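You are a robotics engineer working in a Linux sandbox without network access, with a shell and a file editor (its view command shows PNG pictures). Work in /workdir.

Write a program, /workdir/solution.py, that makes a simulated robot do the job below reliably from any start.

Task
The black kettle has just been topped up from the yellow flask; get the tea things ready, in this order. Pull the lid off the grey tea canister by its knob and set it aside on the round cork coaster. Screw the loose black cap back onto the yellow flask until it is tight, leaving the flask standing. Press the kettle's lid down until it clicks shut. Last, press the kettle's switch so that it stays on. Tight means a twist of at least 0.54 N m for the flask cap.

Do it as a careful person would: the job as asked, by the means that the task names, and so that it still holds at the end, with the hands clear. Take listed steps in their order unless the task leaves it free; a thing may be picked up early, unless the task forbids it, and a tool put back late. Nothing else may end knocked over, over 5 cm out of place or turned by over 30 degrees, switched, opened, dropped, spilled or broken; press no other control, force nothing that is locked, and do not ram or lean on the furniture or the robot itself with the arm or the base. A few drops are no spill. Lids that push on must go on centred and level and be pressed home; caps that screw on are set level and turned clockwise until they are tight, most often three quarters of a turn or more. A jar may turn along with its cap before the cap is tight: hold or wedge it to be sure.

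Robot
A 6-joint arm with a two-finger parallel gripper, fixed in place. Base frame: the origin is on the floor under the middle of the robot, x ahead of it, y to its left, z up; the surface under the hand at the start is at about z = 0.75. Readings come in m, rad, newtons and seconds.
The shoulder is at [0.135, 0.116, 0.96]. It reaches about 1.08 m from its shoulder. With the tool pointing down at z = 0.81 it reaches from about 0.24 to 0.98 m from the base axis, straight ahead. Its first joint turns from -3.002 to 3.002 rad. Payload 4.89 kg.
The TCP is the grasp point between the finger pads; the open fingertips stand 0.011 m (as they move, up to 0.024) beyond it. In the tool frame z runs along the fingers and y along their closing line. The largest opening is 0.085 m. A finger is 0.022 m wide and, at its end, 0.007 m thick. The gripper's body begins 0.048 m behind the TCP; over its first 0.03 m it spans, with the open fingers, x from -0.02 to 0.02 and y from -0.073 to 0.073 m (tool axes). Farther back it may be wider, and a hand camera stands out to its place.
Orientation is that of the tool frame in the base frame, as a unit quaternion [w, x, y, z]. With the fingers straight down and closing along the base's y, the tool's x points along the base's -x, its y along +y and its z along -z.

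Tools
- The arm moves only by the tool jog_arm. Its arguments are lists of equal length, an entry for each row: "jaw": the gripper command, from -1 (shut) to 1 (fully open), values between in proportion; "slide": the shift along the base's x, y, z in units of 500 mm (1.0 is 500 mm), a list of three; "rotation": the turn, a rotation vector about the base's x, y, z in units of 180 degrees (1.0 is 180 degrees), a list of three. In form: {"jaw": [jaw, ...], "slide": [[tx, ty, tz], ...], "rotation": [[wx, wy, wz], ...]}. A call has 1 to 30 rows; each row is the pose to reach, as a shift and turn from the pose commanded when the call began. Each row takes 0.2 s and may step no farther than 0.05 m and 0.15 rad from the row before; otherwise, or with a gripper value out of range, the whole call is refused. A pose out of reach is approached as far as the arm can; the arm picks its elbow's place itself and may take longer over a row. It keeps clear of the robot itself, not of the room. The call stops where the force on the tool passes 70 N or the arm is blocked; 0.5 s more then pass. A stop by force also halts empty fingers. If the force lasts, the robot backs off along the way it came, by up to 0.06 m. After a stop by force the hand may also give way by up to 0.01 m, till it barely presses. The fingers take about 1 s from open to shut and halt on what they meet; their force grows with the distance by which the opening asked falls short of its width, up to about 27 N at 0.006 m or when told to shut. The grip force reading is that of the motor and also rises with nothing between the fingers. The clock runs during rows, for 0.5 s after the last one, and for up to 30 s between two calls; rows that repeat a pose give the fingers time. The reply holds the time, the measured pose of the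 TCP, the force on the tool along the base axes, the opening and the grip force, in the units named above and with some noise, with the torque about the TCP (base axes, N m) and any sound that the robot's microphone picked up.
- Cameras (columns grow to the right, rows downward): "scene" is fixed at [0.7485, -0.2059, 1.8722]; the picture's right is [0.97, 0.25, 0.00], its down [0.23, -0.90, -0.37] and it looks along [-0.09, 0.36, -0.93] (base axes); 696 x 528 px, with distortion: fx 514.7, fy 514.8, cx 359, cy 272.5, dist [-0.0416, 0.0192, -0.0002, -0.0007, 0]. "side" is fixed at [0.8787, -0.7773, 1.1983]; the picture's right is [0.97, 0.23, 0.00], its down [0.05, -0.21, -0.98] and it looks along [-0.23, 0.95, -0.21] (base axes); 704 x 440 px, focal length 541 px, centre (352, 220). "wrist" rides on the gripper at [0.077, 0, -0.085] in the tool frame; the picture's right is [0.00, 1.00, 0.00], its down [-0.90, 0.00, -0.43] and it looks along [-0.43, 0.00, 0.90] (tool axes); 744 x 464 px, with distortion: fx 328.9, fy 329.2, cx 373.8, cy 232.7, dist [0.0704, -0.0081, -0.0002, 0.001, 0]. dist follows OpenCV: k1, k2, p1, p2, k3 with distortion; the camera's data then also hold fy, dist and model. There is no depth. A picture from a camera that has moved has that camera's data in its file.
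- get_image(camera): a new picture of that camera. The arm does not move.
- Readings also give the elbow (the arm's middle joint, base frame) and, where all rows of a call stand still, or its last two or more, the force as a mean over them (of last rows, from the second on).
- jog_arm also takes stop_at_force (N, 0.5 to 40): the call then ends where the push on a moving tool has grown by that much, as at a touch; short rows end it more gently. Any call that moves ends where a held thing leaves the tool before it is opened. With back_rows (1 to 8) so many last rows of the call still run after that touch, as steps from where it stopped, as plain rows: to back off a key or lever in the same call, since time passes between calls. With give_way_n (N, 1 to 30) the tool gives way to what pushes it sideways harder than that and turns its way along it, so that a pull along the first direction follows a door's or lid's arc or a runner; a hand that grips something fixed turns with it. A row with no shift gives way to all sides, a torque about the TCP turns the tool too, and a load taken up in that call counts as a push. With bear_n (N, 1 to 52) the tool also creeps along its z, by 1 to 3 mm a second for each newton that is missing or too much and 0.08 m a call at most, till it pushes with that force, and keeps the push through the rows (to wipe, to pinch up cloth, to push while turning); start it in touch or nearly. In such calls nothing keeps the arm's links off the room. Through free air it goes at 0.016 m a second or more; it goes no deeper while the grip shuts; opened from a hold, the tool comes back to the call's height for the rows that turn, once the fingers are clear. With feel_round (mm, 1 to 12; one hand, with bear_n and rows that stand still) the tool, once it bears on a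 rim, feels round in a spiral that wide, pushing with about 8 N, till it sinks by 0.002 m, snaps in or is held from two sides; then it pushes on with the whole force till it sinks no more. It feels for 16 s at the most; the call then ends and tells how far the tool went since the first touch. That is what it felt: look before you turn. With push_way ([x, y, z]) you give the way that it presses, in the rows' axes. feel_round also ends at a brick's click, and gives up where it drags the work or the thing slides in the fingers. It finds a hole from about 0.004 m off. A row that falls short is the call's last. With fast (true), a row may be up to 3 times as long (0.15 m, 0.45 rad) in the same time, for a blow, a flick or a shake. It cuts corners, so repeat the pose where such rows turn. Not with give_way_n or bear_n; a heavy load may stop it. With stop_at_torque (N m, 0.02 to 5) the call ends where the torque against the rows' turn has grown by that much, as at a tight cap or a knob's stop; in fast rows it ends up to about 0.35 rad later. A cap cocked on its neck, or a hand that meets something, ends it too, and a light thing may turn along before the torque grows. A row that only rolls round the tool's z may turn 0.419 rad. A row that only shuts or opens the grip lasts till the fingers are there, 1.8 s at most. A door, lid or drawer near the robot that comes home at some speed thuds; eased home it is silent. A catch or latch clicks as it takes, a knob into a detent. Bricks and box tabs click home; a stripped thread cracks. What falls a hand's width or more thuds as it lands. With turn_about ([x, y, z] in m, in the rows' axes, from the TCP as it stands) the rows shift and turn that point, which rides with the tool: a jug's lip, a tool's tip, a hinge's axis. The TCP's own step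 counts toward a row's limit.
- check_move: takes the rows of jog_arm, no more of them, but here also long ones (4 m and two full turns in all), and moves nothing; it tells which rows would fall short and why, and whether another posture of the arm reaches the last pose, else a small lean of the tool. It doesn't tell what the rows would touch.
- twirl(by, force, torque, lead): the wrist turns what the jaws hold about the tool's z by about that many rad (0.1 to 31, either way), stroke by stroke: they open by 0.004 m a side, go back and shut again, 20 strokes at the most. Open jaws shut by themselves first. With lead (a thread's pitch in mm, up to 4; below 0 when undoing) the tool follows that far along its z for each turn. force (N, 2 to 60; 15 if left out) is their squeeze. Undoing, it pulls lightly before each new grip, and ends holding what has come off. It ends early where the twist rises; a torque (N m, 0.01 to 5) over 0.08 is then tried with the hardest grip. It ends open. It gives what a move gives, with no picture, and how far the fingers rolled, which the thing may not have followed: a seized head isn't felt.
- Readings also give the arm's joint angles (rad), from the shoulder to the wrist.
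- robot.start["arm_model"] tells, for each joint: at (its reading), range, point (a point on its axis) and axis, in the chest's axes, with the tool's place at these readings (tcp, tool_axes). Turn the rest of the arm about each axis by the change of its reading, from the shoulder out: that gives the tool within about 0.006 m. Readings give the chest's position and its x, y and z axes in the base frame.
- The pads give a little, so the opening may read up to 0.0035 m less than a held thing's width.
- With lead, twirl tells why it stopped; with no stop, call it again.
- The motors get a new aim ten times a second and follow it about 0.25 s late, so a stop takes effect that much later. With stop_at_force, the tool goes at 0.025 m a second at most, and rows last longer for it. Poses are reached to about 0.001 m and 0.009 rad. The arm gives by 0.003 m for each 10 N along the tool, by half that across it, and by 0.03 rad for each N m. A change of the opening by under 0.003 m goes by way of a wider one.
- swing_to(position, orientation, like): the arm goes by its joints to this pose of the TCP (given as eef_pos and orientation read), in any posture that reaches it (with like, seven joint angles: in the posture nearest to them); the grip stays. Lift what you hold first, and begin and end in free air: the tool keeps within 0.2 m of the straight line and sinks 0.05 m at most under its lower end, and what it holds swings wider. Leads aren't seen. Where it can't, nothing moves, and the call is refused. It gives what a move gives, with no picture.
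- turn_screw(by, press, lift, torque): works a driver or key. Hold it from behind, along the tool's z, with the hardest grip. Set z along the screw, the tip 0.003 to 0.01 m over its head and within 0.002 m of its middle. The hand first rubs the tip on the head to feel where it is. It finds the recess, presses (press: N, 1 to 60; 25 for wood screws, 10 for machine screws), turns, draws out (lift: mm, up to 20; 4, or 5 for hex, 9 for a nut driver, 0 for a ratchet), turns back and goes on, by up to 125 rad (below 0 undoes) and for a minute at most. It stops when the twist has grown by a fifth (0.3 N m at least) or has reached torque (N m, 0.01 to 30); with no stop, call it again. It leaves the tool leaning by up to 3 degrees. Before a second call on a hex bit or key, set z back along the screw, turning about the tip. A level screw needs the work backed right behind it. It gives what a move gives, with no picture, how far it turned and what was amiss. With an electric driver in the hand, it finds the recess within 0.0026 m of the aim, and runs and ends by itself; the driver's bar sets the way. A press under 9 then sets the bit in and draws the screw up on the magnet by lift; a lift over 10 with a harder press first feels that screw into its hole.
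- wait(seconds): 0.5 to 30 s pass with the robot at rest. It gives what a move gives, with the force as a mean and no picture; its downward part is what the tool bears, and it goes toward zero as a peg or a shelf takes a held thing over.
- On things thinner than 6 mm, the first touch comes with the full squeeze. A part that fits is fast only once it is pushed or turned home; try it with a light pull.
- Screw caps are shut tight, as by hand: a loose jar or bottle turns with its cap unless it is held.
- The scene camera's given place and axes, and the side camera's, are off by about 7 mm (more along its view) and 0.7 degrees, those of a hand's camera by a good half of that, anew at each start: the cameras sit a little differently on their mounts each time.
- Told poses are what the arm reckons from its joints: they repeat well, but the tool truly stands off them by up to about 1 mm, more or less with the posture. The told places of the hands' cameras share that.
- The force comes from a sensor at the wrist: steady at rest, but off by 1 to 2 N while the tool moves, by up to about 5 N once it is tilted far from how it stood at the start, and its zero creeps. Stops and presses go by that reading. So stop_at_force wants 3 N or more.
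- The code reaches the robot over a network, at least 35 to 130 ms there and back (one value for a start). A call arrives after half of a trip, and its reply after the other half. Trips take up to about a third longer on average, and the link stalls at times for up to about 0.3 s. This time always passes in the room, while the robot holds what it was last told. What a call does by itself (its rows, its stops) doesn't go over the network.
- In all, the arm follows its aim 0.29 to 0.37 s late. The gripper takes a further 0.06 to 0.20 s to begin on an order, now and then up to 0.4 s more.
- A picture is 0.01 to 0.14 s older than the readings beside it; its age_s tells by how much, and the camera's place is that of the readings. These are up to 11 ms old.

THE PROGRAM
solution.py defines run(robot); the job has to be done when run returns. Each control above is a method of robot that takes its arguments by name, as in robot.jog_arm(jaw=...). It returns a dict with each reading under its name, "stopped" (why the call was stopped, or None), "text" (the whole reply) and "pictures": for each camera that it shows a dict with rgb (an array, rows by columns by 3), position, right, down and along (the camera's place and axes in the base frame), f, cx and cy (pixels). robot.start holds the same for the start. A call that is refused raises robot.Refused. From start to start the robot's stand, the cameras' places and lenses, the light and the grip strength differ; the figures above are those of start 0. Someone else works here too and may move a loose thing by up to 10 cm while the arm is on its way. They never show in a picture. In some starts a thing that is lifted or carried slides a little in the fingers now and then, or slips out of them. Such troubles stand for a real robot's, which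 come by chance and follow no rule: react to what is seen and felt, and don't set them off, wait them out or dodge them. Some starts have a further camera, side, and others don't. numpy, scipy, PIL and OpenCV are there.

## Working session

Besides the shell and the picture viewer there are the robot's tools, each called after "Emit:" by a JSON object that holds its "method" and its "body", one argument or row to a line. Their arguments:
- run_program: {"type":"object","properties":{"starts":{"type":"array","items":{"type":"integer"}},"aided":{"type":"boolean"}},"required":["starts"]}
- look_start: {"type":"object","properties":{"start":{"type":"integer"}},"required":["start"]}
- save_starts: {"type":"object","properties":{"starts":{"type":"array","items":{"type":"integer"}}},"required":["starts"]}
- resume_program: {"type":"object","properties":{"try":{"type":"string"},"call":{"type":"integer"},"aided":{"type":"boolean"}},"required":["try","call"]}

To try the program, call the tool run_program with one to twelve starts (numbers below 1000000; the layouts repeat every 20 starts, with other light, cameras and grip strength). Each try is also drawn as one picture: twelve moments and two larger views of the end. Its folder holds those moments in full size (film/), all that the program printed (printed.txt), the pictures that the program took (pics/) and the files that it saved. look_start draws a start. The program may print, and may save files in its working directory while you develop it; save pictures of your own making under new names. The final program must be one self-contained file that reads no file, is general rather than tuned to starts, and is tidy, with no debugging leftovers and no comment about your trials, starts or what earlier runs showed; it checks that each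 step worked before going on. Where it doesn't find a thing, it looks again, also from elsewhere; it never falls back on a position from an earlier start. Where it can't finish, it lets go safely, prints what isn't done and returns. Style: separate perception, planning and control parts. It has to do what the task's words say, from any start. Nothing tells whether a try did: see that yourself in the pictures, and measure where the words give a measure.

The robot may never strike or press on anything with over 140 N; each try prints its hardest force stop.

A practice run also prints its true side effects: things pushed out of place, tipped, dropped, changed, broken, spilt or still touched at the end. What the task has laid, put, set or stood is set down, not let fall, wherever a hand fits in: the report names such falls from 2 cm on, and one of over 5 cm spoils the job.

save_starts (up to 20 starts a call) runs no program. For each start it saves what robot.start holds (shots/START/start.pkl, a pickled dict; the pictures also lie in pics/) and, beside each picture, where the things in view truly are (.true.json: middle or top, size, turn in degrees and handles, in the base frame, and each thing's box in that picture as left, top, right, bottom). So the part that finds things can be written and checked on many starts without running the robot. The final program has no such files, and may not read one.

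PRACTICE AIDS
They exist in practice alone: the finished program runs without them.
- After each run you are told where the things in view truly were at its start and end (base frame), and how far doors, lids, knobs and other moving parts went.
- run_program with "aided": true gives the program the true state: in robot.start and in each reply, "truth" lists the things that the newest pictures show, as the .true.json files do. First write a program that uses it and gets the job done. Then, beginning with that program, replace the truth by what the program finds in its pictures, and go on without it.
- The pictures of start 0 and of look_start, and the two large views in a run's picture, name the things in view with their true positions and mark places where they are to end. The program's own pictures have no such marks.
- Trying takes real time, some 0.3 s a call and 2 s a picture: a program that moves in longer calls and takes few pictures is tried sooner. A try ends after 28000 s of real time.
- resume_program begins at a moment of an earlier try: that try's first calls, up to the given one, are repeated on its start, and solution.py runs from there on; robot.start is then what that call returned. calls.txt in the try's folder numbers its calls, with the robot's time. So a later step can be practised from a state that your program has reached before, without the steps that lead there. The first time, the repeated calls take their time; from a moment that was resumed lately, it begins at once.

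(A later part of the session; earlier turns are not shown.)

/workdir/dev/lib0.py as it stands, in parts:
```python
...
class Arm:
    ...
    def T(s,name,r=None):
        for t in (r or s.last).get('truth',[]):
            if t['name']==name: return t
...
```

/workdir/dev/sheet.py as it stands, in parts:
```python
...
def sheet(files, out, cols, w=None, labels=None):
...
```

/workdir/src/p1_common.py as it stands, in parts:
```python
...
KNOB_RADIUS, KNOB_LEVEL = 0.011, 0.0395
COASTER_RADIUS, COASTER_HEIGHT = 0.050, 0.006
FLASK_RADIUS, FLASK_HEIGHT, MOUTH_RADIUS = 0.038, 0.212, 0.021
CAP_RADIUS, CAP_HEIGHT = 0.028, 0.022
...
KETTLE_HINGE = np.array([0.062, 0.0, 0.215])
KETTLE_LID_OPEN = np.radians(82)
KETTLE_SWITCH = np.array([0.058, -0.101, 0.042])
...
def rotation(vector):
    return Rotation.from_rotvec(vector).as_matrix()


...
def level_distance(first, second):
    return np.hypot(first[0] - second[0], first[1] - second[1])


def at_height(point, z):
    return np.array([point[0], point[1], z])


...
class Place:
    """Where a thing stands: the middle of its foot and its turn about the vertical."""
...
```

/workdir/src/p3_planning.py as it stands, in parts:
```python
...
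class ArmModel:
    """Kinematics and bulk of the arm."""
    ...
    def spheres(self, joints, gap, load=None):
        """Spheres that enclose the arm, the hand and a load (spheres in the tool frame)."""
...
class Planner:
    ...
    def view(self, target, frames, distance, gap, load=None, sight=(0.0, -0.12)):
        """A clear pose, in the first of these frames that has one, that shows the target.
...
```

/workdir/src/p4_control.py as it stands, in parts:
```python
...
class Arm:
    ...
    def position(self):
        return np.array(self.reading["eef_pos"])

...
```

View /workdir/dev/a.png

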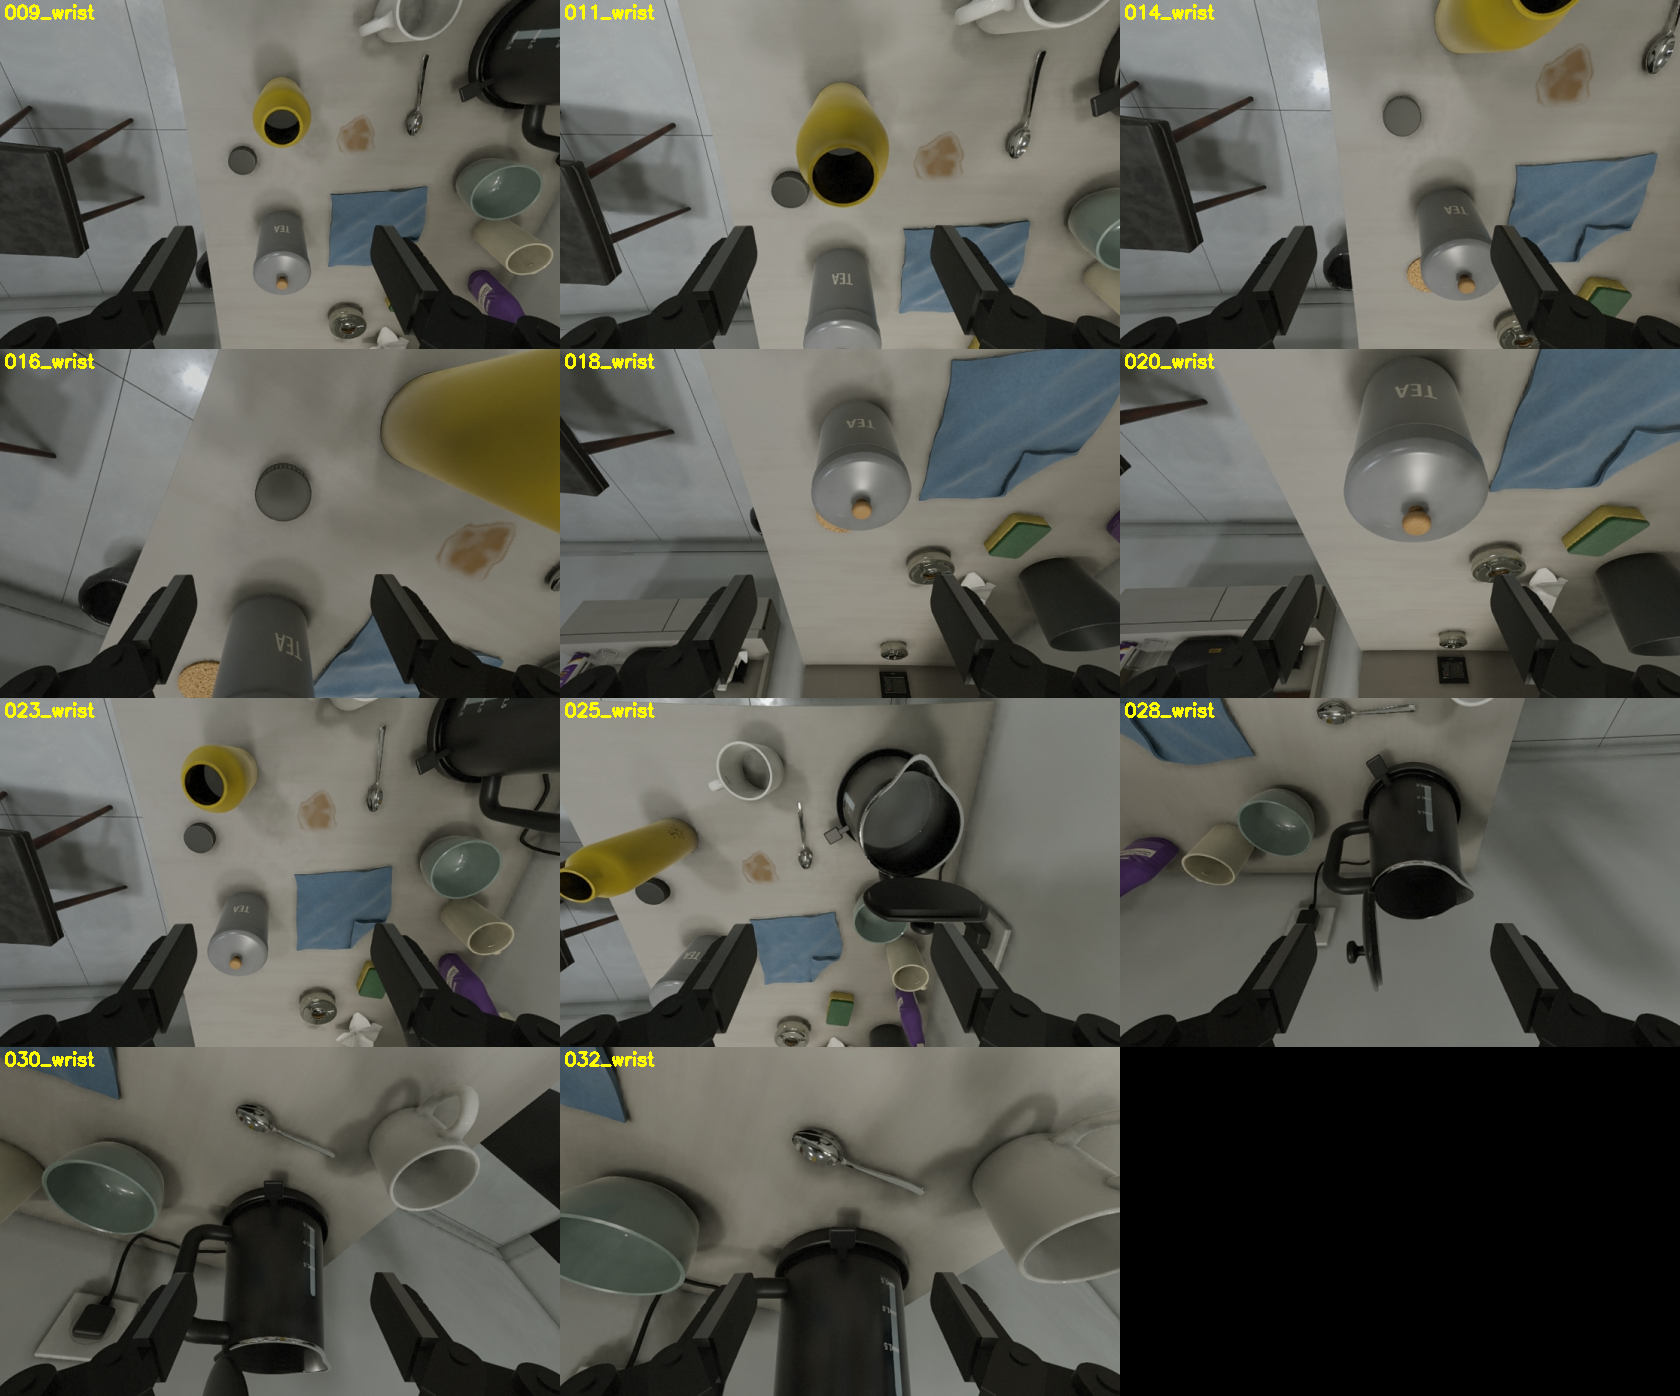

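```bash
cd /workdir; cat dev/sheet.py; python3 - <<'E'
import sys,cv2; sys.path.insert(0,'dev')
from sheet import sheet
sheet([cv2.imread(f'shots/{i}/pics/000_scene.png') for i in range(20)],'dev/a.png',5,400,[str(i) for i in range(20)])
import pickle
for i in range(20):
    s=pickle.load(open(f'shots/{i}/start.pkl','rb')); print(i,list(s['pictures']),s['eef_pos'],s['pictures']['scene']['rgb'].shape,s['pictures']['wrist']['rgb'].shape,s['pictures']['wrist']['f'],s['pictures']['scene']['f'],s['pictures']['scene']['position'])
E
```

```text
import cv2, numpy as np, sys
def sheet(files, out, cols, w=None, labels=None):
    ims=[cv2.imread(f) if isinstance(f,str) else f for f in files]
    w=w or max(i.shape[1] for i in ims)
    ims=[cv2.resize(i,(w,int(i.shape[0]*w/i.shape[1])),interpolation=cv2.INTER_AREA if w<i.shape[1] else cv2.INTER_CUBIC) for i in ims]
    h=max(i.shape[0] for i in ims)
    rows=(len(ims)+cols-1)//cols
    S=np.zeros((rows*h,cols*w,3),np.uint8)
    for k,i in enumerate(ims):
        r,c=divmod(k,cols); S[r*h:r*h+i.shape[0],c*w:c*w+w]=i
        if labels: cv2.putText(S,str(labels[k]),(c*w+4,r*h+18),0,0.6,(0,255,255),2)
    cv2.imwrite(out,S)
if __name__=='__main__':
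    for cam in ['scene','wrist','side']:
        for b in range(0,20,6):
            ids=list(range(b,min(20,b+6)))
            sheet([f'shots/{i}/pics/000_{cam}.png' for i in ids],f'dev/{cam}_{b}.png',3,660,ids)
0 ['scene', 'wrist', 'side'] [0.4634, -0.1009, 1.275] (528, 696, 3) (464, 744, 3) 328.9 514.7 [ 0.7485 -0.2059  1.8722]
1 ['scene', 'wrist', 'side'] [0.4917, -0.1167, 1.1922] (528, 696, 3) (464, 744, 3) 328.9 458.9 [ 0.6857 -0.0992  1.8948]
2 ['scene', 'wrist', 'side'] [0.4455, -0.3402, 1.2319] (528, 696, 3) (464, 744, 3) 328.9 471.9 [ 0.725  -0.0593  1.942 ]
3 ['scene', 'wrist', 'side'] [0.4581, 0.1236, 1.2677] (528, 696, 3) (464, 744, 3) 328.9 575.8 [ 0.771  -0.065   2.2525]
4 ['scene', 'wrist', 'side'] [0.3936, 0.2754, 1.1989] (528, 696, 3) (464, 744, 3) 328.9 548.9 [ 0.6862 -0.2127  1.8728]
5 ['scene', 'wrist', 'side'] [0.538, -0.1576, 1.1879] (528, 696, 3) (464, 744, 3) 328.9 606.5 [0.6904 0.0555 2.2617]
6 ['scene', 'wrist', 'side'] [0.5568, 0.0672, 1.184] (528, 696, 3) (464, 744, 3) 328.9 479.0 [0.8833 0.0585 1.8682]
7 ['scene', 'wrist', 'side'] [0.4674, 0.0812, 1.2556] (528, 696, 3) (464, 744, 3) 328.9 466.0 [ 0.7011 -0.1813  1.8791]
8 ['scene', 'wrist', 'side'] [0.4781, 0.3054, 1.1989] (528, 696, 3) (464, 744, 3) 328.9 455.9 [ 0.8088 -0.1453  1.8826]
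9 ['scene', 'wrist', 'side'] [0.5434, -0.1369, 1.2049] (528, 696, 3) (464, 744, 3) 328.9 450.2 [ 0.7096 -0.1206  1.8872]
10 ['scene', 'wrist', 'side'] [0.4413, -0.0117, 1.2319] (528, 696, 3) (464, 744, 3) 328.9 548.9 [ 0.5818 -0.1684  1.9016]
11 ['scene', 'wrist', 'side'] [0.3699, 0.2963, 1.2006] (528, 696, 3) (464, 744, 3) 328.9 396.0 [ 0.7061 -0.0462  1.9072]
12 ['scene', 'wrist', 'side'] [0.4133, -0.1879, 1.236] (528, 696, 3) (464, 744, 3) 328.9 418.9 [ 0.6446 -0.0563  1.906 ]
13 ['scene', 'wrist', 'side'] [0.4547, 0.1109, 1.2457] (528, 696, 3) (464, 744, 3) 328.9 437.4 [0.6359 0.0046 1.9182]
14 ['scene', 'wrist', 'side'] [0.2762, 0.3448, 1.2513] (528, 696, 3) (464, 744, 3) 328.9 565.1 [ 0.6989 -0.1487  2.2888]
15 ['scene', 'wrist', 'side'] [0.5131, 0.174, 1.2297] (528, 696, 3) (464, 744, 3) 328.9 450.0 [ 0.6813 -0.1303  1.9031]
16 ['scene', 'wrist', 'side'] [0.2962, 0.3146, 1.2774] (528, 696, 3) (464, 744, 3) 328.9 417.9 [0.7202 0.0076 1.9475]
17 ['scene', 'wrist', 'side'] [0.4592, 0.337, 1.186] (528, 696, 3) (464, 744, 3) 328.9 446.4 [ 0.7292 -0.1394  1.885 ]
18 ['scene', 'wrist', 'side'] [0.4567, 0.128, 1.267] (528, 696, 3) (464, 744, 3) 328.9 634.0 [0.7319 0.0418 2.2633]
19 ['scene', 'wrist', 'side'] [0.4091, 0.3476, 1.2082] (528, 696, 3) (464, 744, 3) 328.9 487.6 [0.9721 0.1275 1.8421]
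```

View /workdir/dev/a.png

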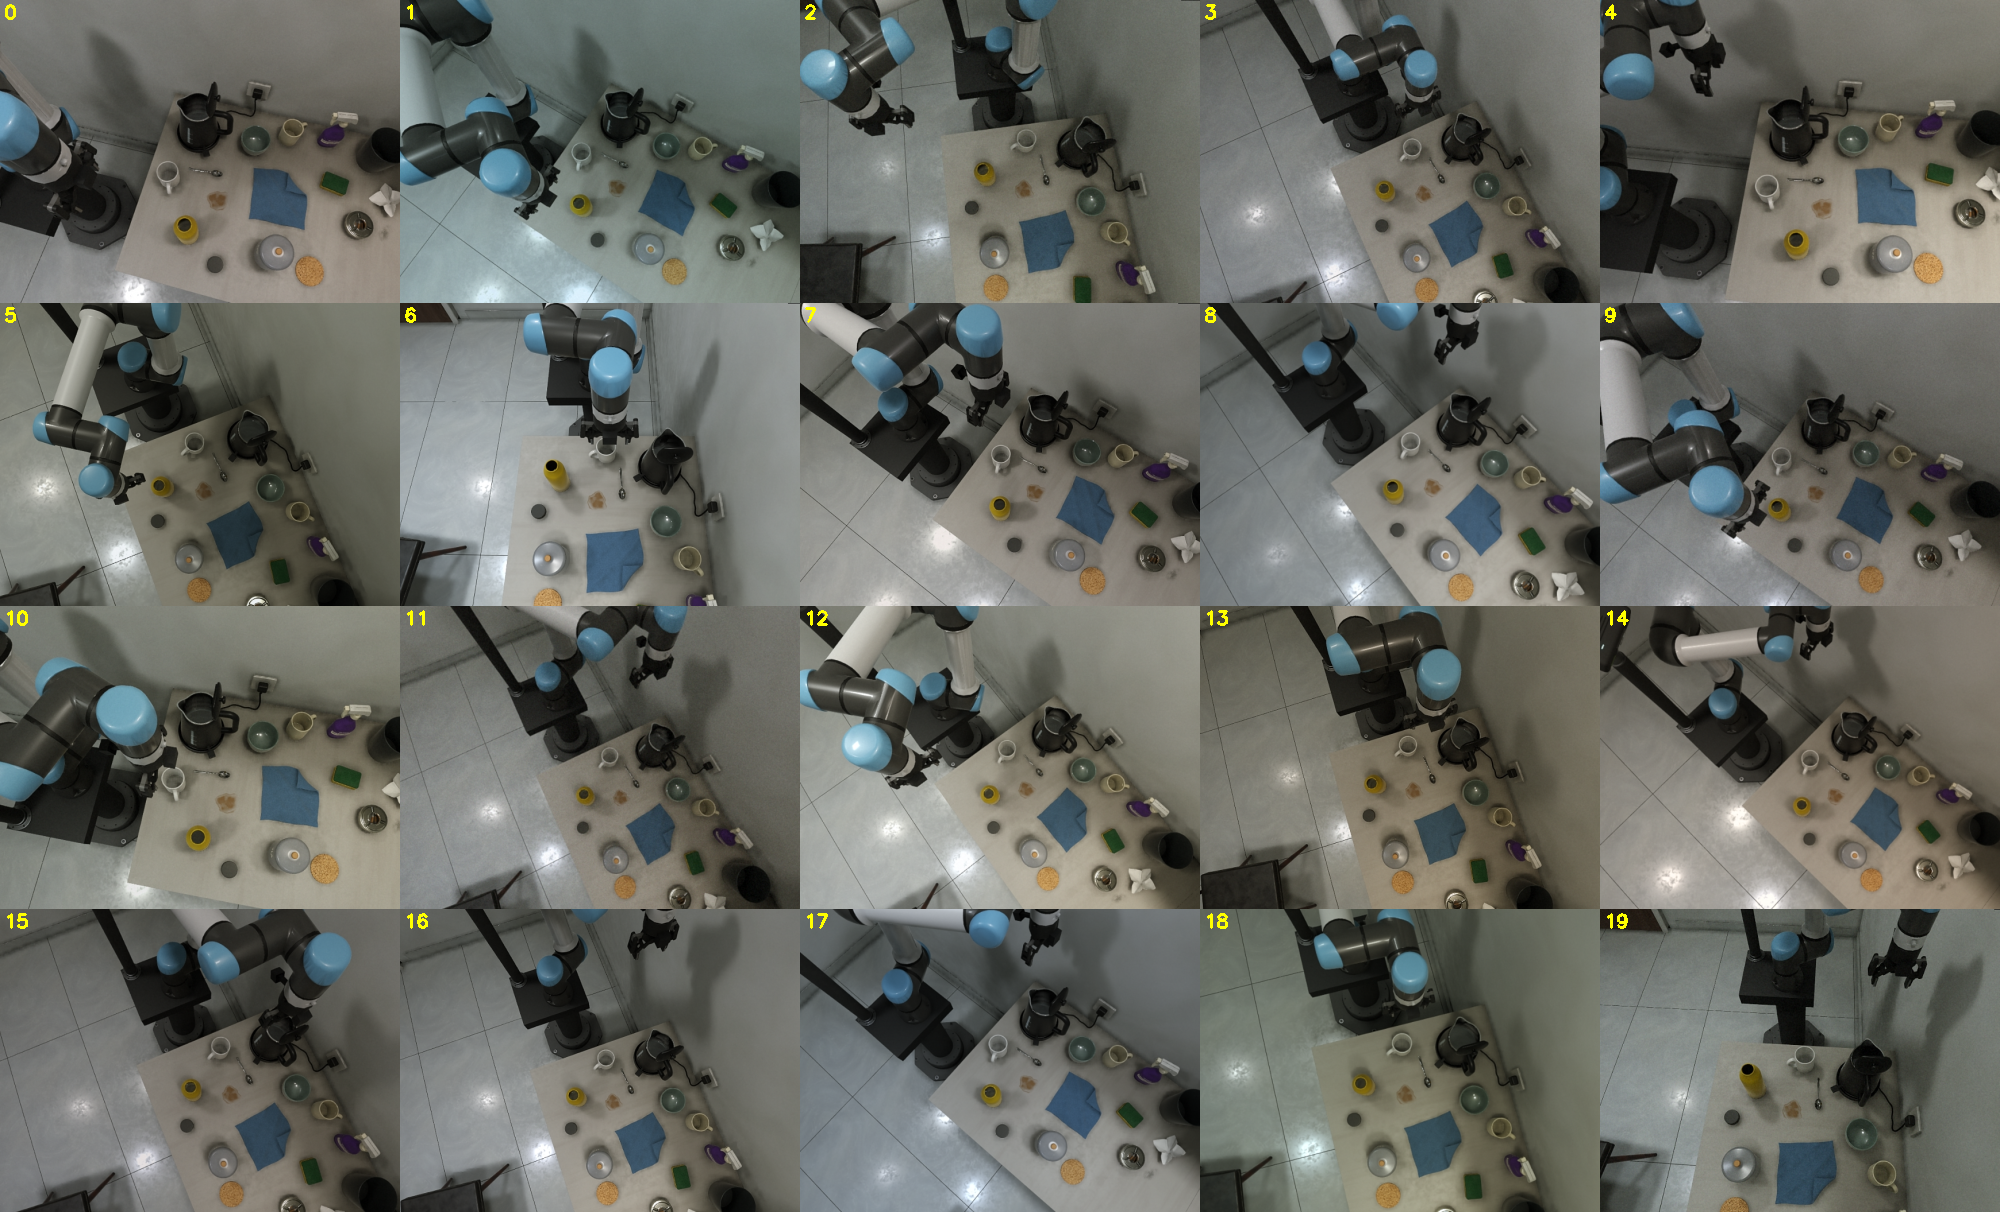

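```bash
cd /workdir; cat > src/p2_perception.py <<'E'
# ======================================================================================
# Perception
# ======================================================================================

class Picture:
    """A picture with its colour cast taken out, and the camera that took it."""

    def __init__(self, data, hiders, mount=np.zeros(6)):
        """hiders are spheres that block the view; mount corrects the camera's told pose."""
        axes = Rotation.from_matrix(np.array([data["right"], data["down"], data["along"]]).T).as_matrix()
        self.position = np.array(data["position"]) + axes @ mount[:3]
        self.axes = axes @ rotation(mount[3:])
        self.lens = np.array([[data["f"], 0, data["cx"]], [0, data.get("fy", data["f"]), data["cy"]], [0, 0, 1]])
        self.distortion = np.array(data.get("dist", np.zeros(5)), float)
        rgb = np.asarray(data["rgb"], np.float32) + 3
        clear = self._clear_of(hiders, *rgb.shape[:2])
        light = rgb.mean(axis=2)
        grey = clear & (light > np.median(light[clear]))
        balanced = rgb / light[..., None] / np.median(rgb[grey] / light[grey, None], axis=0)
        self.pixels = np.dstack([balanced * light[..., None] / np.median(light[grey]), clear]).astype(np.float32)

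    def _clear_of(self, spheres, rows, columns):
        grid = np.mgrid[2:columns:4, 2:rows:4].T.astype(float)
        slopes = cv2.undistortPoints(grid.reshape(-1, 1, 2), self.lens, self.distortion).reshape(-1, 2)
        rays = np.column_stack([slopes, np.ones(len(slopes))]) @ self.axes.T
        rays /= np.linalg.norm(rays, axis=1, keepdims=True)
        towards = spheres[:, :3] - self.position
        tangents = (towards ** 2).sum(axis=1) - spheres[:, 3] ** 2
        hidden = (rays @ towards[tangents > 0].T > np.sqrt(tangents[tangents > 0])).any(axis=1)
        return cv2.resize(hidden.reshape(grid.shape[:2]).astype(np.float32), (columns, rows)) == 0

    def sample(self, points):
        """The colours at a grid of points in space, and whether each point is in view."""
        local = (points - self.position) @ self.axes
        depth = np.maximum(local[..., 2], 1e-3)
        x, y = local[..., 0] / depth, local[..., 1] / depth
        k1, k2, p1, p2, k3 = self.distortion
        square = np.minimum(x * x + y * y, 2.5)
        radial = 1 + square * (k1 + square * (k2 + square * k3))
        u = self.lens[0, 0] * (x * radial + 2 * p1 * x * y + p2 * (square + 2 * x * x)) + self.lens[0, 2]
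        v = self.lens[1, 1] * (y * radial + 2 * p2 * x * y + p1 * (square + 2 * y * y)) + self.lens[1, 2]
        values = cv2.remap(self.pixels, u.astype(np.float32), v.astype(np.float32), cv2.INTER_LINEAR)
        return np.maximum(values[..., :3], 0.01), values[..., 3] > 0.99

    def cast(self, points, z):
        """Where points appear on the level plane at z, and how much larger."""
        scale = (self.position[2] - z) / np.maximum(self.position[2] - points[..., 2], 0.01)
        return self.position[:2] + (points[..., :2] - self.position[:2]) * scale[..., None], scale


def ramp(values, low, high):
    return np.clip((values - low) / (high - low), 0, 1)


def tones_of(rgb):
    """How much each colour is like each of the things' colours, from 0 to 1."""
    light = rgb.mean(axis=-1)
    redness, yellowness = np.log(rgb[..., 0] / rgb[..., 1]), np.log(rgb[..., 1] / rgb[..., 2])
    yellow = ramp(yellowness, 0.65, 0.95) * ramp(redness, -0.05, 0.05)
    tan = ramp(redness, 0.08, 0.18) * ramp(yellowness, 0.12, 0.28) * ramp(light, 0.3, 0.5) * (1 - yellow)
    grey = 1 - ramp(np.hypot(redness, yellowness), 0.15, 0.30)
    black = 1 - ramp(light, 0.38, 0.55)
    return {"yellow": yellow, "not yellow": 1 - yellow, "tan": tan, "not tan": 1 - tan,
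            "black": black, "not black": 1 - black,
            "dark grey": grey * (1 - ramp(light, 0.60, 0.80)), "light grey": grey * ramp(light, 0.45, 0.70)}


def discs(first, last=None, count=1):
    """A row of level discs, each as x, y, z, radius."""
    return np.linspace(first, first if last is None else last, count)


def grown(shape, margin):
    return shape + [0, 0, 0, margin]


@dataclass
class Look:
    """How a thing shows in a picture.

    layers are pairs of a shape (level discs in the thing's own frame) and the tone that
    it has, each hiding those after it; a tone of None is left out of the comparison.
    Across the first shape's outline, the colours weighted by edge fall from inside out.
    """
    layers: list
    edge: tuple
    level: float
    cell: float
    yaws: int = 1


def kettle_shape(lid_open):
    handle = [(0.062, 0, 0.198), (0.105, 0, 0.198), (0.118, 0, 0.180), (0.126, 0, 0.080),
              (0.112, 0, 0.060), (0.078, 0, 0.060)]
    parts = [discs((0, 0, 0.004, 0.090), (0, 0, 0.018, 0.090), 2),
             discs((0, 0, 0.025, 0.078), (0, 0, 0.210, 0.062), 10)]
    parts += [discs((*first, 0.0105), (*last, 0.0105), 7) for first, last in zip(handle, handle[1:])]
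    parts += [discs((*0.8 * KETTLE_SWITCH[:2], KETTLE_SWITCH[2], 0.005), (*KETTLE_SWITCH, 0.005), 4),
              discs((*KETTLE_SWITCH, 0.012))]
    if lid_open:
        for height in np.linspace(0.01, 0.11, 8):
            x, half = KETTLE_HINGE[0] - height / np.tan(KETTLE_LID_OPEN), np.sqrt(0.058 ** 2 - (height - 0.06) ** 2)
            parts.append(discs((x, -half, KETTLE_HINGE[2] + height, 0.007), (x, half, KETTLE_HINGE[2] + height, 0.007), 12))
    return np.vstack(parts)


def make_looks():
    warm, dark = (1, 0, -1), (-1, -1, -1)
    mouth = discs((0, 0, FLASK_HEIGHT, MOUTH_RADIUS))
    flask = np.vstack([discs((0, 0, 0.005, FLASK_RADIUS), (0, 0, 0.17, FLASK_RADIUS), 12), grown(mouth, 0.004)])
    knob = discs((0, 0, KNOB_LEVEL, KNOB_RADIUS))
    cap = discs((0, 0, 0.001, CAP_RADIUS), (0, 0, CAP_HEIGHT, CAP_RADIUS), 4)
    coaster = discs((0, 0, COASTER_HEIGHT, COASTER_RADIUS))
    looks = {"flask": Look([(mouth, "not yellow"), (flask, "yellow"), (grown(flask, 0.012), "not yellow")],
                           (-1, -1, 1), FLASK_HEIGHT, 0.002),
             "lid": Look([(knob, "tan"), (grown(knob, 0.006), None), (discs((0, 0, 0.02, 0.048)), "light grey")],
                         warm, KNOB_LEVEL, 0.0015),
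             "cap": Look([(cap, "dark grey"), (grown(cap, 0.003), None), (grown(cap, 0.02), "light grey")],
                         dark, CAP_HEIGHT, 0.002),
             "coaster": Look([(coaster, "tan"), (grown(coaster, 0.012), "not tan")], warm, COASTER_HEIGHT, 0.002)}
    for name, lid_open in (("open kettle", True), ("shut kettle", False)):
        kettle = kettle_shape(lid_open)
        looks[name] = Look([(kettle, "black"), (grown(kettle, 0.015), "not black")], dark, 0.1, 0.004, yaws=36)
    return looks


LOOKS = make_looks()


def match(picture, look, near, reach):
    """The place within reach of another that fits the look best, and its score from 0 to 1."""
    z = near.foot[2] + look.level
    middle, scale = picture.cast(at_height(near.foot, z), z)
    outlines = []
    for yaw in np.arange(look.yaws) * 2 * np.pi / look.yaws:
        casts = [(*picture.cast(Place(near.foot, yaw).point(shape[:, :3]), z), shape[:, 3]) for shape, _ in look.layers]
        outlines.append((yaw, [np.column_stack([spots - middle, scale * radii]) / look.cell for spots, scale, radii in casts]))
    half = int(min(0.25 / look.cell, max((np.abs(circles[:, :2]).max(axis=1) + circles[:, 2]).max()
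                                         for _, layers in outlines for circles in layers))) + 1
    steps = int(reach / look.cell) + 1
    offsets = np.arange(-half - steps, half + steps + 1) * look.cell
    x, y = np.meshgrid(middle[0] + offsets, middle[1] + offsets)
    rgb, seen = picture.sample(np.dstack([x, y, np.full_like(x, z)]))
    tones, seen = tones_of(rgb), seen.astype(np.float32)
    best = 0.0, near
    if any((tones[tone] * seen).sum() < 20 for _, tone in look.layers if tone):
        return best
    for yaw, layers in outlines:
        covered, scores = np.zeros((2 * half + 1,) * 2, np.uint8), 1.0
        for circles, (_, tone) in zip(layers, look.layers):
            before = covered.copy()
            for column, row, radius in np.round((circles + [half, half, 0]) * 16).astype(int).tolist():
                cv2.circle(covered, (column, row), radius, 1, -1, shift=4)
            mask = (covered - before).astype(np.float32)
            if tone and mask.any():
                in_view = np.maximum(cv2.matchTemplate(seen, mask, cv2.TM_CCORR), 0.4 * mask.sum())
                scores = scores * cv2.matchTemplate((tones[tone] * seen).astype(np.float32), mask, cv2.TM_CCORR) / in_view
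        row, column = np.unravel_index(scores.argmax(), scores.shape)
        if scores[row, column] > best[0]:
            best = scores[row, column], Place(near.foot + np.array([column - steps, row - steps, 0]) * look.cell, yaw)
    return best


def search(picture, look, spots, reach):
    """The best match round any of these spots, matched again as seen from where it lies."""
    score, place = max((match(picture, look, Place(spot), reach) for spot in spots), key=lambda found: found[0])
    return match(picture, look, place, 0.02) if score > 0 else (score, place)


def fit_outline(picture, look, place, free_height=False):
    """The place that lays the look's outline on the picture's edges, and the share that fits."""
    shape = look.layers[0][0]
    angles = np.linspace(0, 2 * np.pi, 90, endpoint=False)
    around = np.column_stack([np.cos(angles), np.sin(angles), np.zeros_like(angles)])
    free = np.array([True, True, free_height, look.yaws > 1])
    share = 0.0
    for window in look.cell * np.array([3.0, 2.0, 1.5, 1.5]):
        centres, z = place.point(shape[:, :3]), place.foot[2] + look.level
        points = (centres[:, None] + shape[:, 3, None, None] * around).reshape(-1, 3)
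        spots, scale = picture.cast(centres, z)
        outermost = (cdist(picture.cast(points, z)[0], spots) > shape[:, 3] * scale - 1e-5).all(axis=1)
        points, normals = points[outermost], np.tile(around, (len(shape), 1))[outermost]
        weights = np.repeat(shape[:, 3], len(around))[outermost]
        offsets = np.linspace(-window, window, 61)
        rgb, seen = picture.sample(points[:, None] + offsets[:, None] * normals[:, None])
        fall = -gaussian_filter1d(rgb @ np.array(look.edge), 3.0, axis=1, order=1, mode="nearest")
        usable = seen.all(axis=1) & (fall.max(axis=1) > 0)
        if usable.sum() < 15:
            return place, 0.0
        strength, found = fall.max(axis=1)[usable], offsets[fall.argmax(axis=1)][usable]
        points, normals, weights = points[usable], normals[usable], weights[usable]
        rays, arms = points - picture.position, points - place.foot
        slopes = np.column_stack([normals[:, :2], -(normals * rays).sum(axis=1) / rays[:, 2],
                                  np.cross(arms, normals)[:, 2]])[:, free]
        sure, errors = weights * np.minimum(strength / np.median(strength), 1), found
        for spread in np.geomspace(window, look.cell / 4, 6):
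            root = np.sqrt(sure / (1 + (errors / spread) ** 2) ** 2)
            change = np.zeros(4)
            change[free] = np.linalg.lstsq(slopes * root[:, None], found * root, rcond=None)[0]
            errors = found - slopes @ change[free]
        place = Place(place.foot + change[:3], place.yaw + change[3])
        share = weights[np.abs(errors) < look.cell / 2].sum() / weights.sum()
    return place, share


def fit_mount(sightings, z):
    """The hand camera's shift and turn on its mount, from sightings of one point at height z.

    Each sighting is a picture with the told camera pose and the point as measured in it.
    Also gives the point, and the largest error left across a line of sight.
    """
    rows, values = [], []
    for picture, point in sightings:
        local = (point - picture.position) @ picture.axes
        along = np.outer(local, local) / (local @ local)
        weight = (np.eye(3) - along) / 0.0005 + along / 0.003
        rows.append(weight @ np.column_stack([picture.axes.T, -np.eye(3), np.cross(np.eye(3), local), -local]))
        values.append(weight @ (point @ picture.axes))
    priors = np.diag(1 / np.array([10, 10, 0.001, *[0.004] * 3, *[0.007] * 3, 0.02]))
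    solution = np.linalg.lstsq(np.vstack([*rows, priors]),
                               np.concatenate([*values, priors[:, 2] * z]), rcond=None)[0]
    worst = max(np.linalg.norm(row @ solution - value) for row, value in zip(rows, values)) * 0.0005
    return solution[3:9], solution[:3], worst


E
sed -i 's/^from scipy.ndimage import .*/from scipy.ndimage import gaussian_filter1d\nfrom scipy.spatial.distance import cdist/; s/^from dataclasses import .*/from dataclasses import dataclass/; /^from typing/d' src/p1_common.py
cat > dev/mod.py <<'E'
import os
_d=os.path.dirname(os.path.dirname(os.path.abspath(__file__)))
import glob as _g
exec(compile(''.join(open(f).read() for f in sorted(_g.glob(_d+'/src/p*.py'))),'all','exec'))
E
cat > dev/scene_test.py <<'E'
import sys,pickle,time,json; sys.path.insert(0,'dev')
from mod import *
OFF={}
for o,ss in (((0,0),[0,4,8]),((-.1,0),[1,5,9,12]),((-.1,-.05),[2,6,10,13,15]),((-.05,0),[3,7,11,14,16,17,18,19])):
    for s in ss: OFF[s]=np.array([*o,0])
TRUE={'flask':(.65,-.08,.75),'lid':(.95,-.08,.871),'cap':(.77,-.16,.75),'coaster':(1.1,-.1,.75),'open kettle':(.582,.33,.75)}
if __name__=='__main__':
  for i in range(20):
    s=pickle.load(open(f'shots/{i}/start.pkl','rb')); m=ArmModel(s)
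    t=time.time()
    pic=Picture(s['pictures']['scene'],m.spheres(np.array(s['joint angles'])[m.moving],.085))
    out=f'{i:2d}'
    for n,p in TRUE.items():
        p=np.array(p)+OFF[i]
        spots=[np.array([x,y,p[2]]) for x in np.arange(.35,1.2,.16) for y in np.arange(-.4,.57,.16)]
        res=[match(pic,LOOKS[n],Place(sp),.08) for sp in spots]
        sc,pl=max(res,key=lambda r:r[0]); sc,pl=match(pic,LOOKS[n],pl,.02)
        f=max([r for r in res if level_distance(r[1].foot,p)>.09],key=lambda r:r[0])
        out+=f' | {n[:5]} {sc:.2f} {((pl.foot-p)[:2]*1000).round().astype(int)} {f[0]:.2f}'+(f' y{np.degrees(pl.yaw):.0f}' if 'ket' in n else '')
    print(out,f'{time.time()-t:.1f}s')
E
python3 dev/scene_test.py
```

```text
 0 | flask 0.41 [ 0 -6] 0.09 | lid 0.82 [-217  107] 0.82 | cap 0.99 [ 0 -6] 0.86 | coast 0.97 [ 0 -6] 0.28 | open  0.73 [ 0 -6] 0.59 y0 7.7s
 1 | flask 0.41 [ 2 14] 0.00 | lid 0.71 [ 1 10] 0.68 | cap 0.99 [ 2 14] 0.94 | coast 0.96 [ 0 10] 0.26 | open  0.71 [-232 -282] 0.66 y150 7.0s
 2 | flask 0.44 [-12   6] 0.05 | lid 0.80 [-5  8] 0.76 | cap 0.99 [-8 10] 0.82 | coast 0.96 [-6 10] 0.33 | open  0.64 [-12  16] 0.49 y0 6.9s
 3 | flask 0.42 [16 -8] 0.00 | lid 0.75 [-192  125] 0.75 | cap 0.99 [18 -8] 0.89 | coast 0.95 [ 16 -12] 0.32 | open  0.68 [ 18 -10] 0.55 y0 6.3s
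 4 | flask 0.42 [ -8 -14] 0.07 | lid 0.87 [-230   98] 0.87 | cap 0.76 [ -8 -14] 0.69 | coast 0.94 [-10 -14] 0.23 | open  0.76 [ -8 -18] 0.54 y0 6.7s
 5 | flask 0.43 [8 0] 0.00 | lid 0.87 [ 9 -3] 0.61 | cap 0.98 [10  0] 0.86 | coast 0.97 [ 8 -2] 0.28 | open  0.65 [720  62] 0.66 y100 6.0s
 6 | flask 0.56 [-32 -20] 0.10 | lid 0.89 [ 1 -6] 0.81 | cap 0.99 [-2 -4] 0.90 | coast 0.97 [ 2 -4] 0.29 | open  0.72 [-4  4] 0.39 y0 6.9s
 7 | flask 0.40 [ 8 -6] 0.02 | lid 0.82 [-210  104] 0.82 | cap 0.99 [10 -6] 0.93 | coast 0.96 [ 6 -6] 0.29 | open  0.59 [710  54] 0.64 y260 7.3s
 8 | flask 0.38 [-12   2] 0.08 | lid 0.82 [-205  116] 0.82 | cap 0.98 [ 2 -4] 0.65 | coast 0.96 [ 4 -4] 0.29 | open  0.76 [ 4 -2] 0.51 y0 7.1s
 9 | flask 0.38 [4 2] 0.00 | lid 0.80 [-202  127] 0.80 | cap 0.99 [6 2] 0.90 | coast 0.96 [8 2] 0.30 | open  0.70 [-236 -330] 0.65 y30 7.0s
10 | flask 0.50 [-2  4] 0.02 | lid 0.86 [-226  128] 0.86 | cap 0.97 [-2  4] 0.80 | coast 0.95 [-6  4] 0.25 | open  0.81 [724  76] 0.82 y200 7.6s
11 | flask 0.42 [-12 -10] 0.00 | lid 0.79 [-10 -14] 0.76 | cap 0.99 [-12 -14] 0.92 | coast 0.95 [-12 -16] 0.34 | open  0.51 [-10 -18] 0.51 y0 7.1s
12 | flask 0.45 [-4 12] 0.00 | lid 0.77 [-220  140] 0.77 | cap 0.99 [-4 12] 0.90 | coast 0.96 [-6 14] 0.32 | open  0.64 [-4  6] 0.57 y0 7.5s
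13 | flask 0.38 [-4 24] 0.01 | lid 0.89 [-9 24] 0.77 | cap 0.93 [-6 28] 0.80 | coast 0.95 [-12  28] 0.32 | open  0.79 [720 100] 0.79 y60 8.1s
14 | flask 0.40 [-4 16] 0.00 | lid 0.74 [-222  139] 0.74 | cap 0.99 [-8 16] 0.88 | coast 0.96 [-10  14] 0.33 | open  0.66 [-6 14] 0.59 y0 6.8s
15 | flask 0.44 [-2 -4] 0.01 | lid 0.78 [-2 -7] 0.76 | cap 0.99 [-4 -6] 0.88 | coast 0.95 [-2 -8] 0.34 | open  0.76 [724  64] 0.77 y260 7.8s
16 | flask 0.44 [-6 -8] 0.00 | lid 0.85 [-1 -9] 0.78 | cap 0.99 [ -4 -12] 0.91 | coast 0.95 [-2 -8] 0.31 | open  0.82 [726  74] 0.74 y40 7.0s
17 | flask 0.43 [ 2 -6] 0.00 | lid 0.81 [-206  115] 0.81 | cap 0.99 [ 8 -6] 0.79 | coast 0.96 [10 -2] 0.30 | open  0.59 [  2 -10] 0.56 y0 7.2s
18 | flask 0.39 [ -4 -12] 0.00 | lid 0.82 [ -7 -14] 0.74 | cap 0.98 [ -6 -14] 0.81 | coast 0.96 [ -8 -14] 0.32 | open  0.74 [ -6 -18] 0.68 y0 6.2s
19 | flask 0.59 [-24 -30] 0.25 | lid 0.90 [  1 -17] 0.81 | cap 0.95 [  0 -18] 0.87 | coast 0.94 [  2 -18] 0.30 | open  0.64 [ 10 -10] 0.52 y300 7.4s
```

```bash
cd /workdir; cat > dev/tones.py <<'E'
import sys,pickle; sys.path.insert(0,'dev')
from mod import *
from scene_test import OFF
from sheet import sheet
ims=[]
for i in map(int,sys.argv[1:]):
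    s=pickle.load(open(f'shots/{i}/start.pkl','rb')); m=ArmModel(s)
    pic=Picture(s['pictures']['scene'],m.spheres(np.array(s['joint angles'])[m.moving],.085))
    x,y=np.meshgrid(np.arange(.3,1.35,.002),np.arange(.6,-.4,-.002))
    rgb,seen=pic.sample(np.dstack([x,y,0*x+.772]))
    ims.append((np.clip(rgb*170,0,255)*(0.5+0.5*seen[...,None]))[...,::-1].astype(np.uint8))
    l=rgb.mean(2); r=np.log(rgb[...,0]/rgb[...,1]); ye=np.log(rgb[...,1]/rgb[...,2])
    ims.append(cv2.applyColorMap(np.clip(l/1.28*255,0,255).astype(np.uint8),cv2.COLORMAP_NIPY if 0 else cv2.COLORMAP_JET))
    ims.append(cv2.applyColorMap(np.clip((r+ye+.3)/.9*255,0,255).astype(np.uint8),cv2.COLORMAP_JET))
sheet(ims,'dev/a.png',3,525)
E
python3 dev/tones.py 4 7 10
```

```text
(no output)
```

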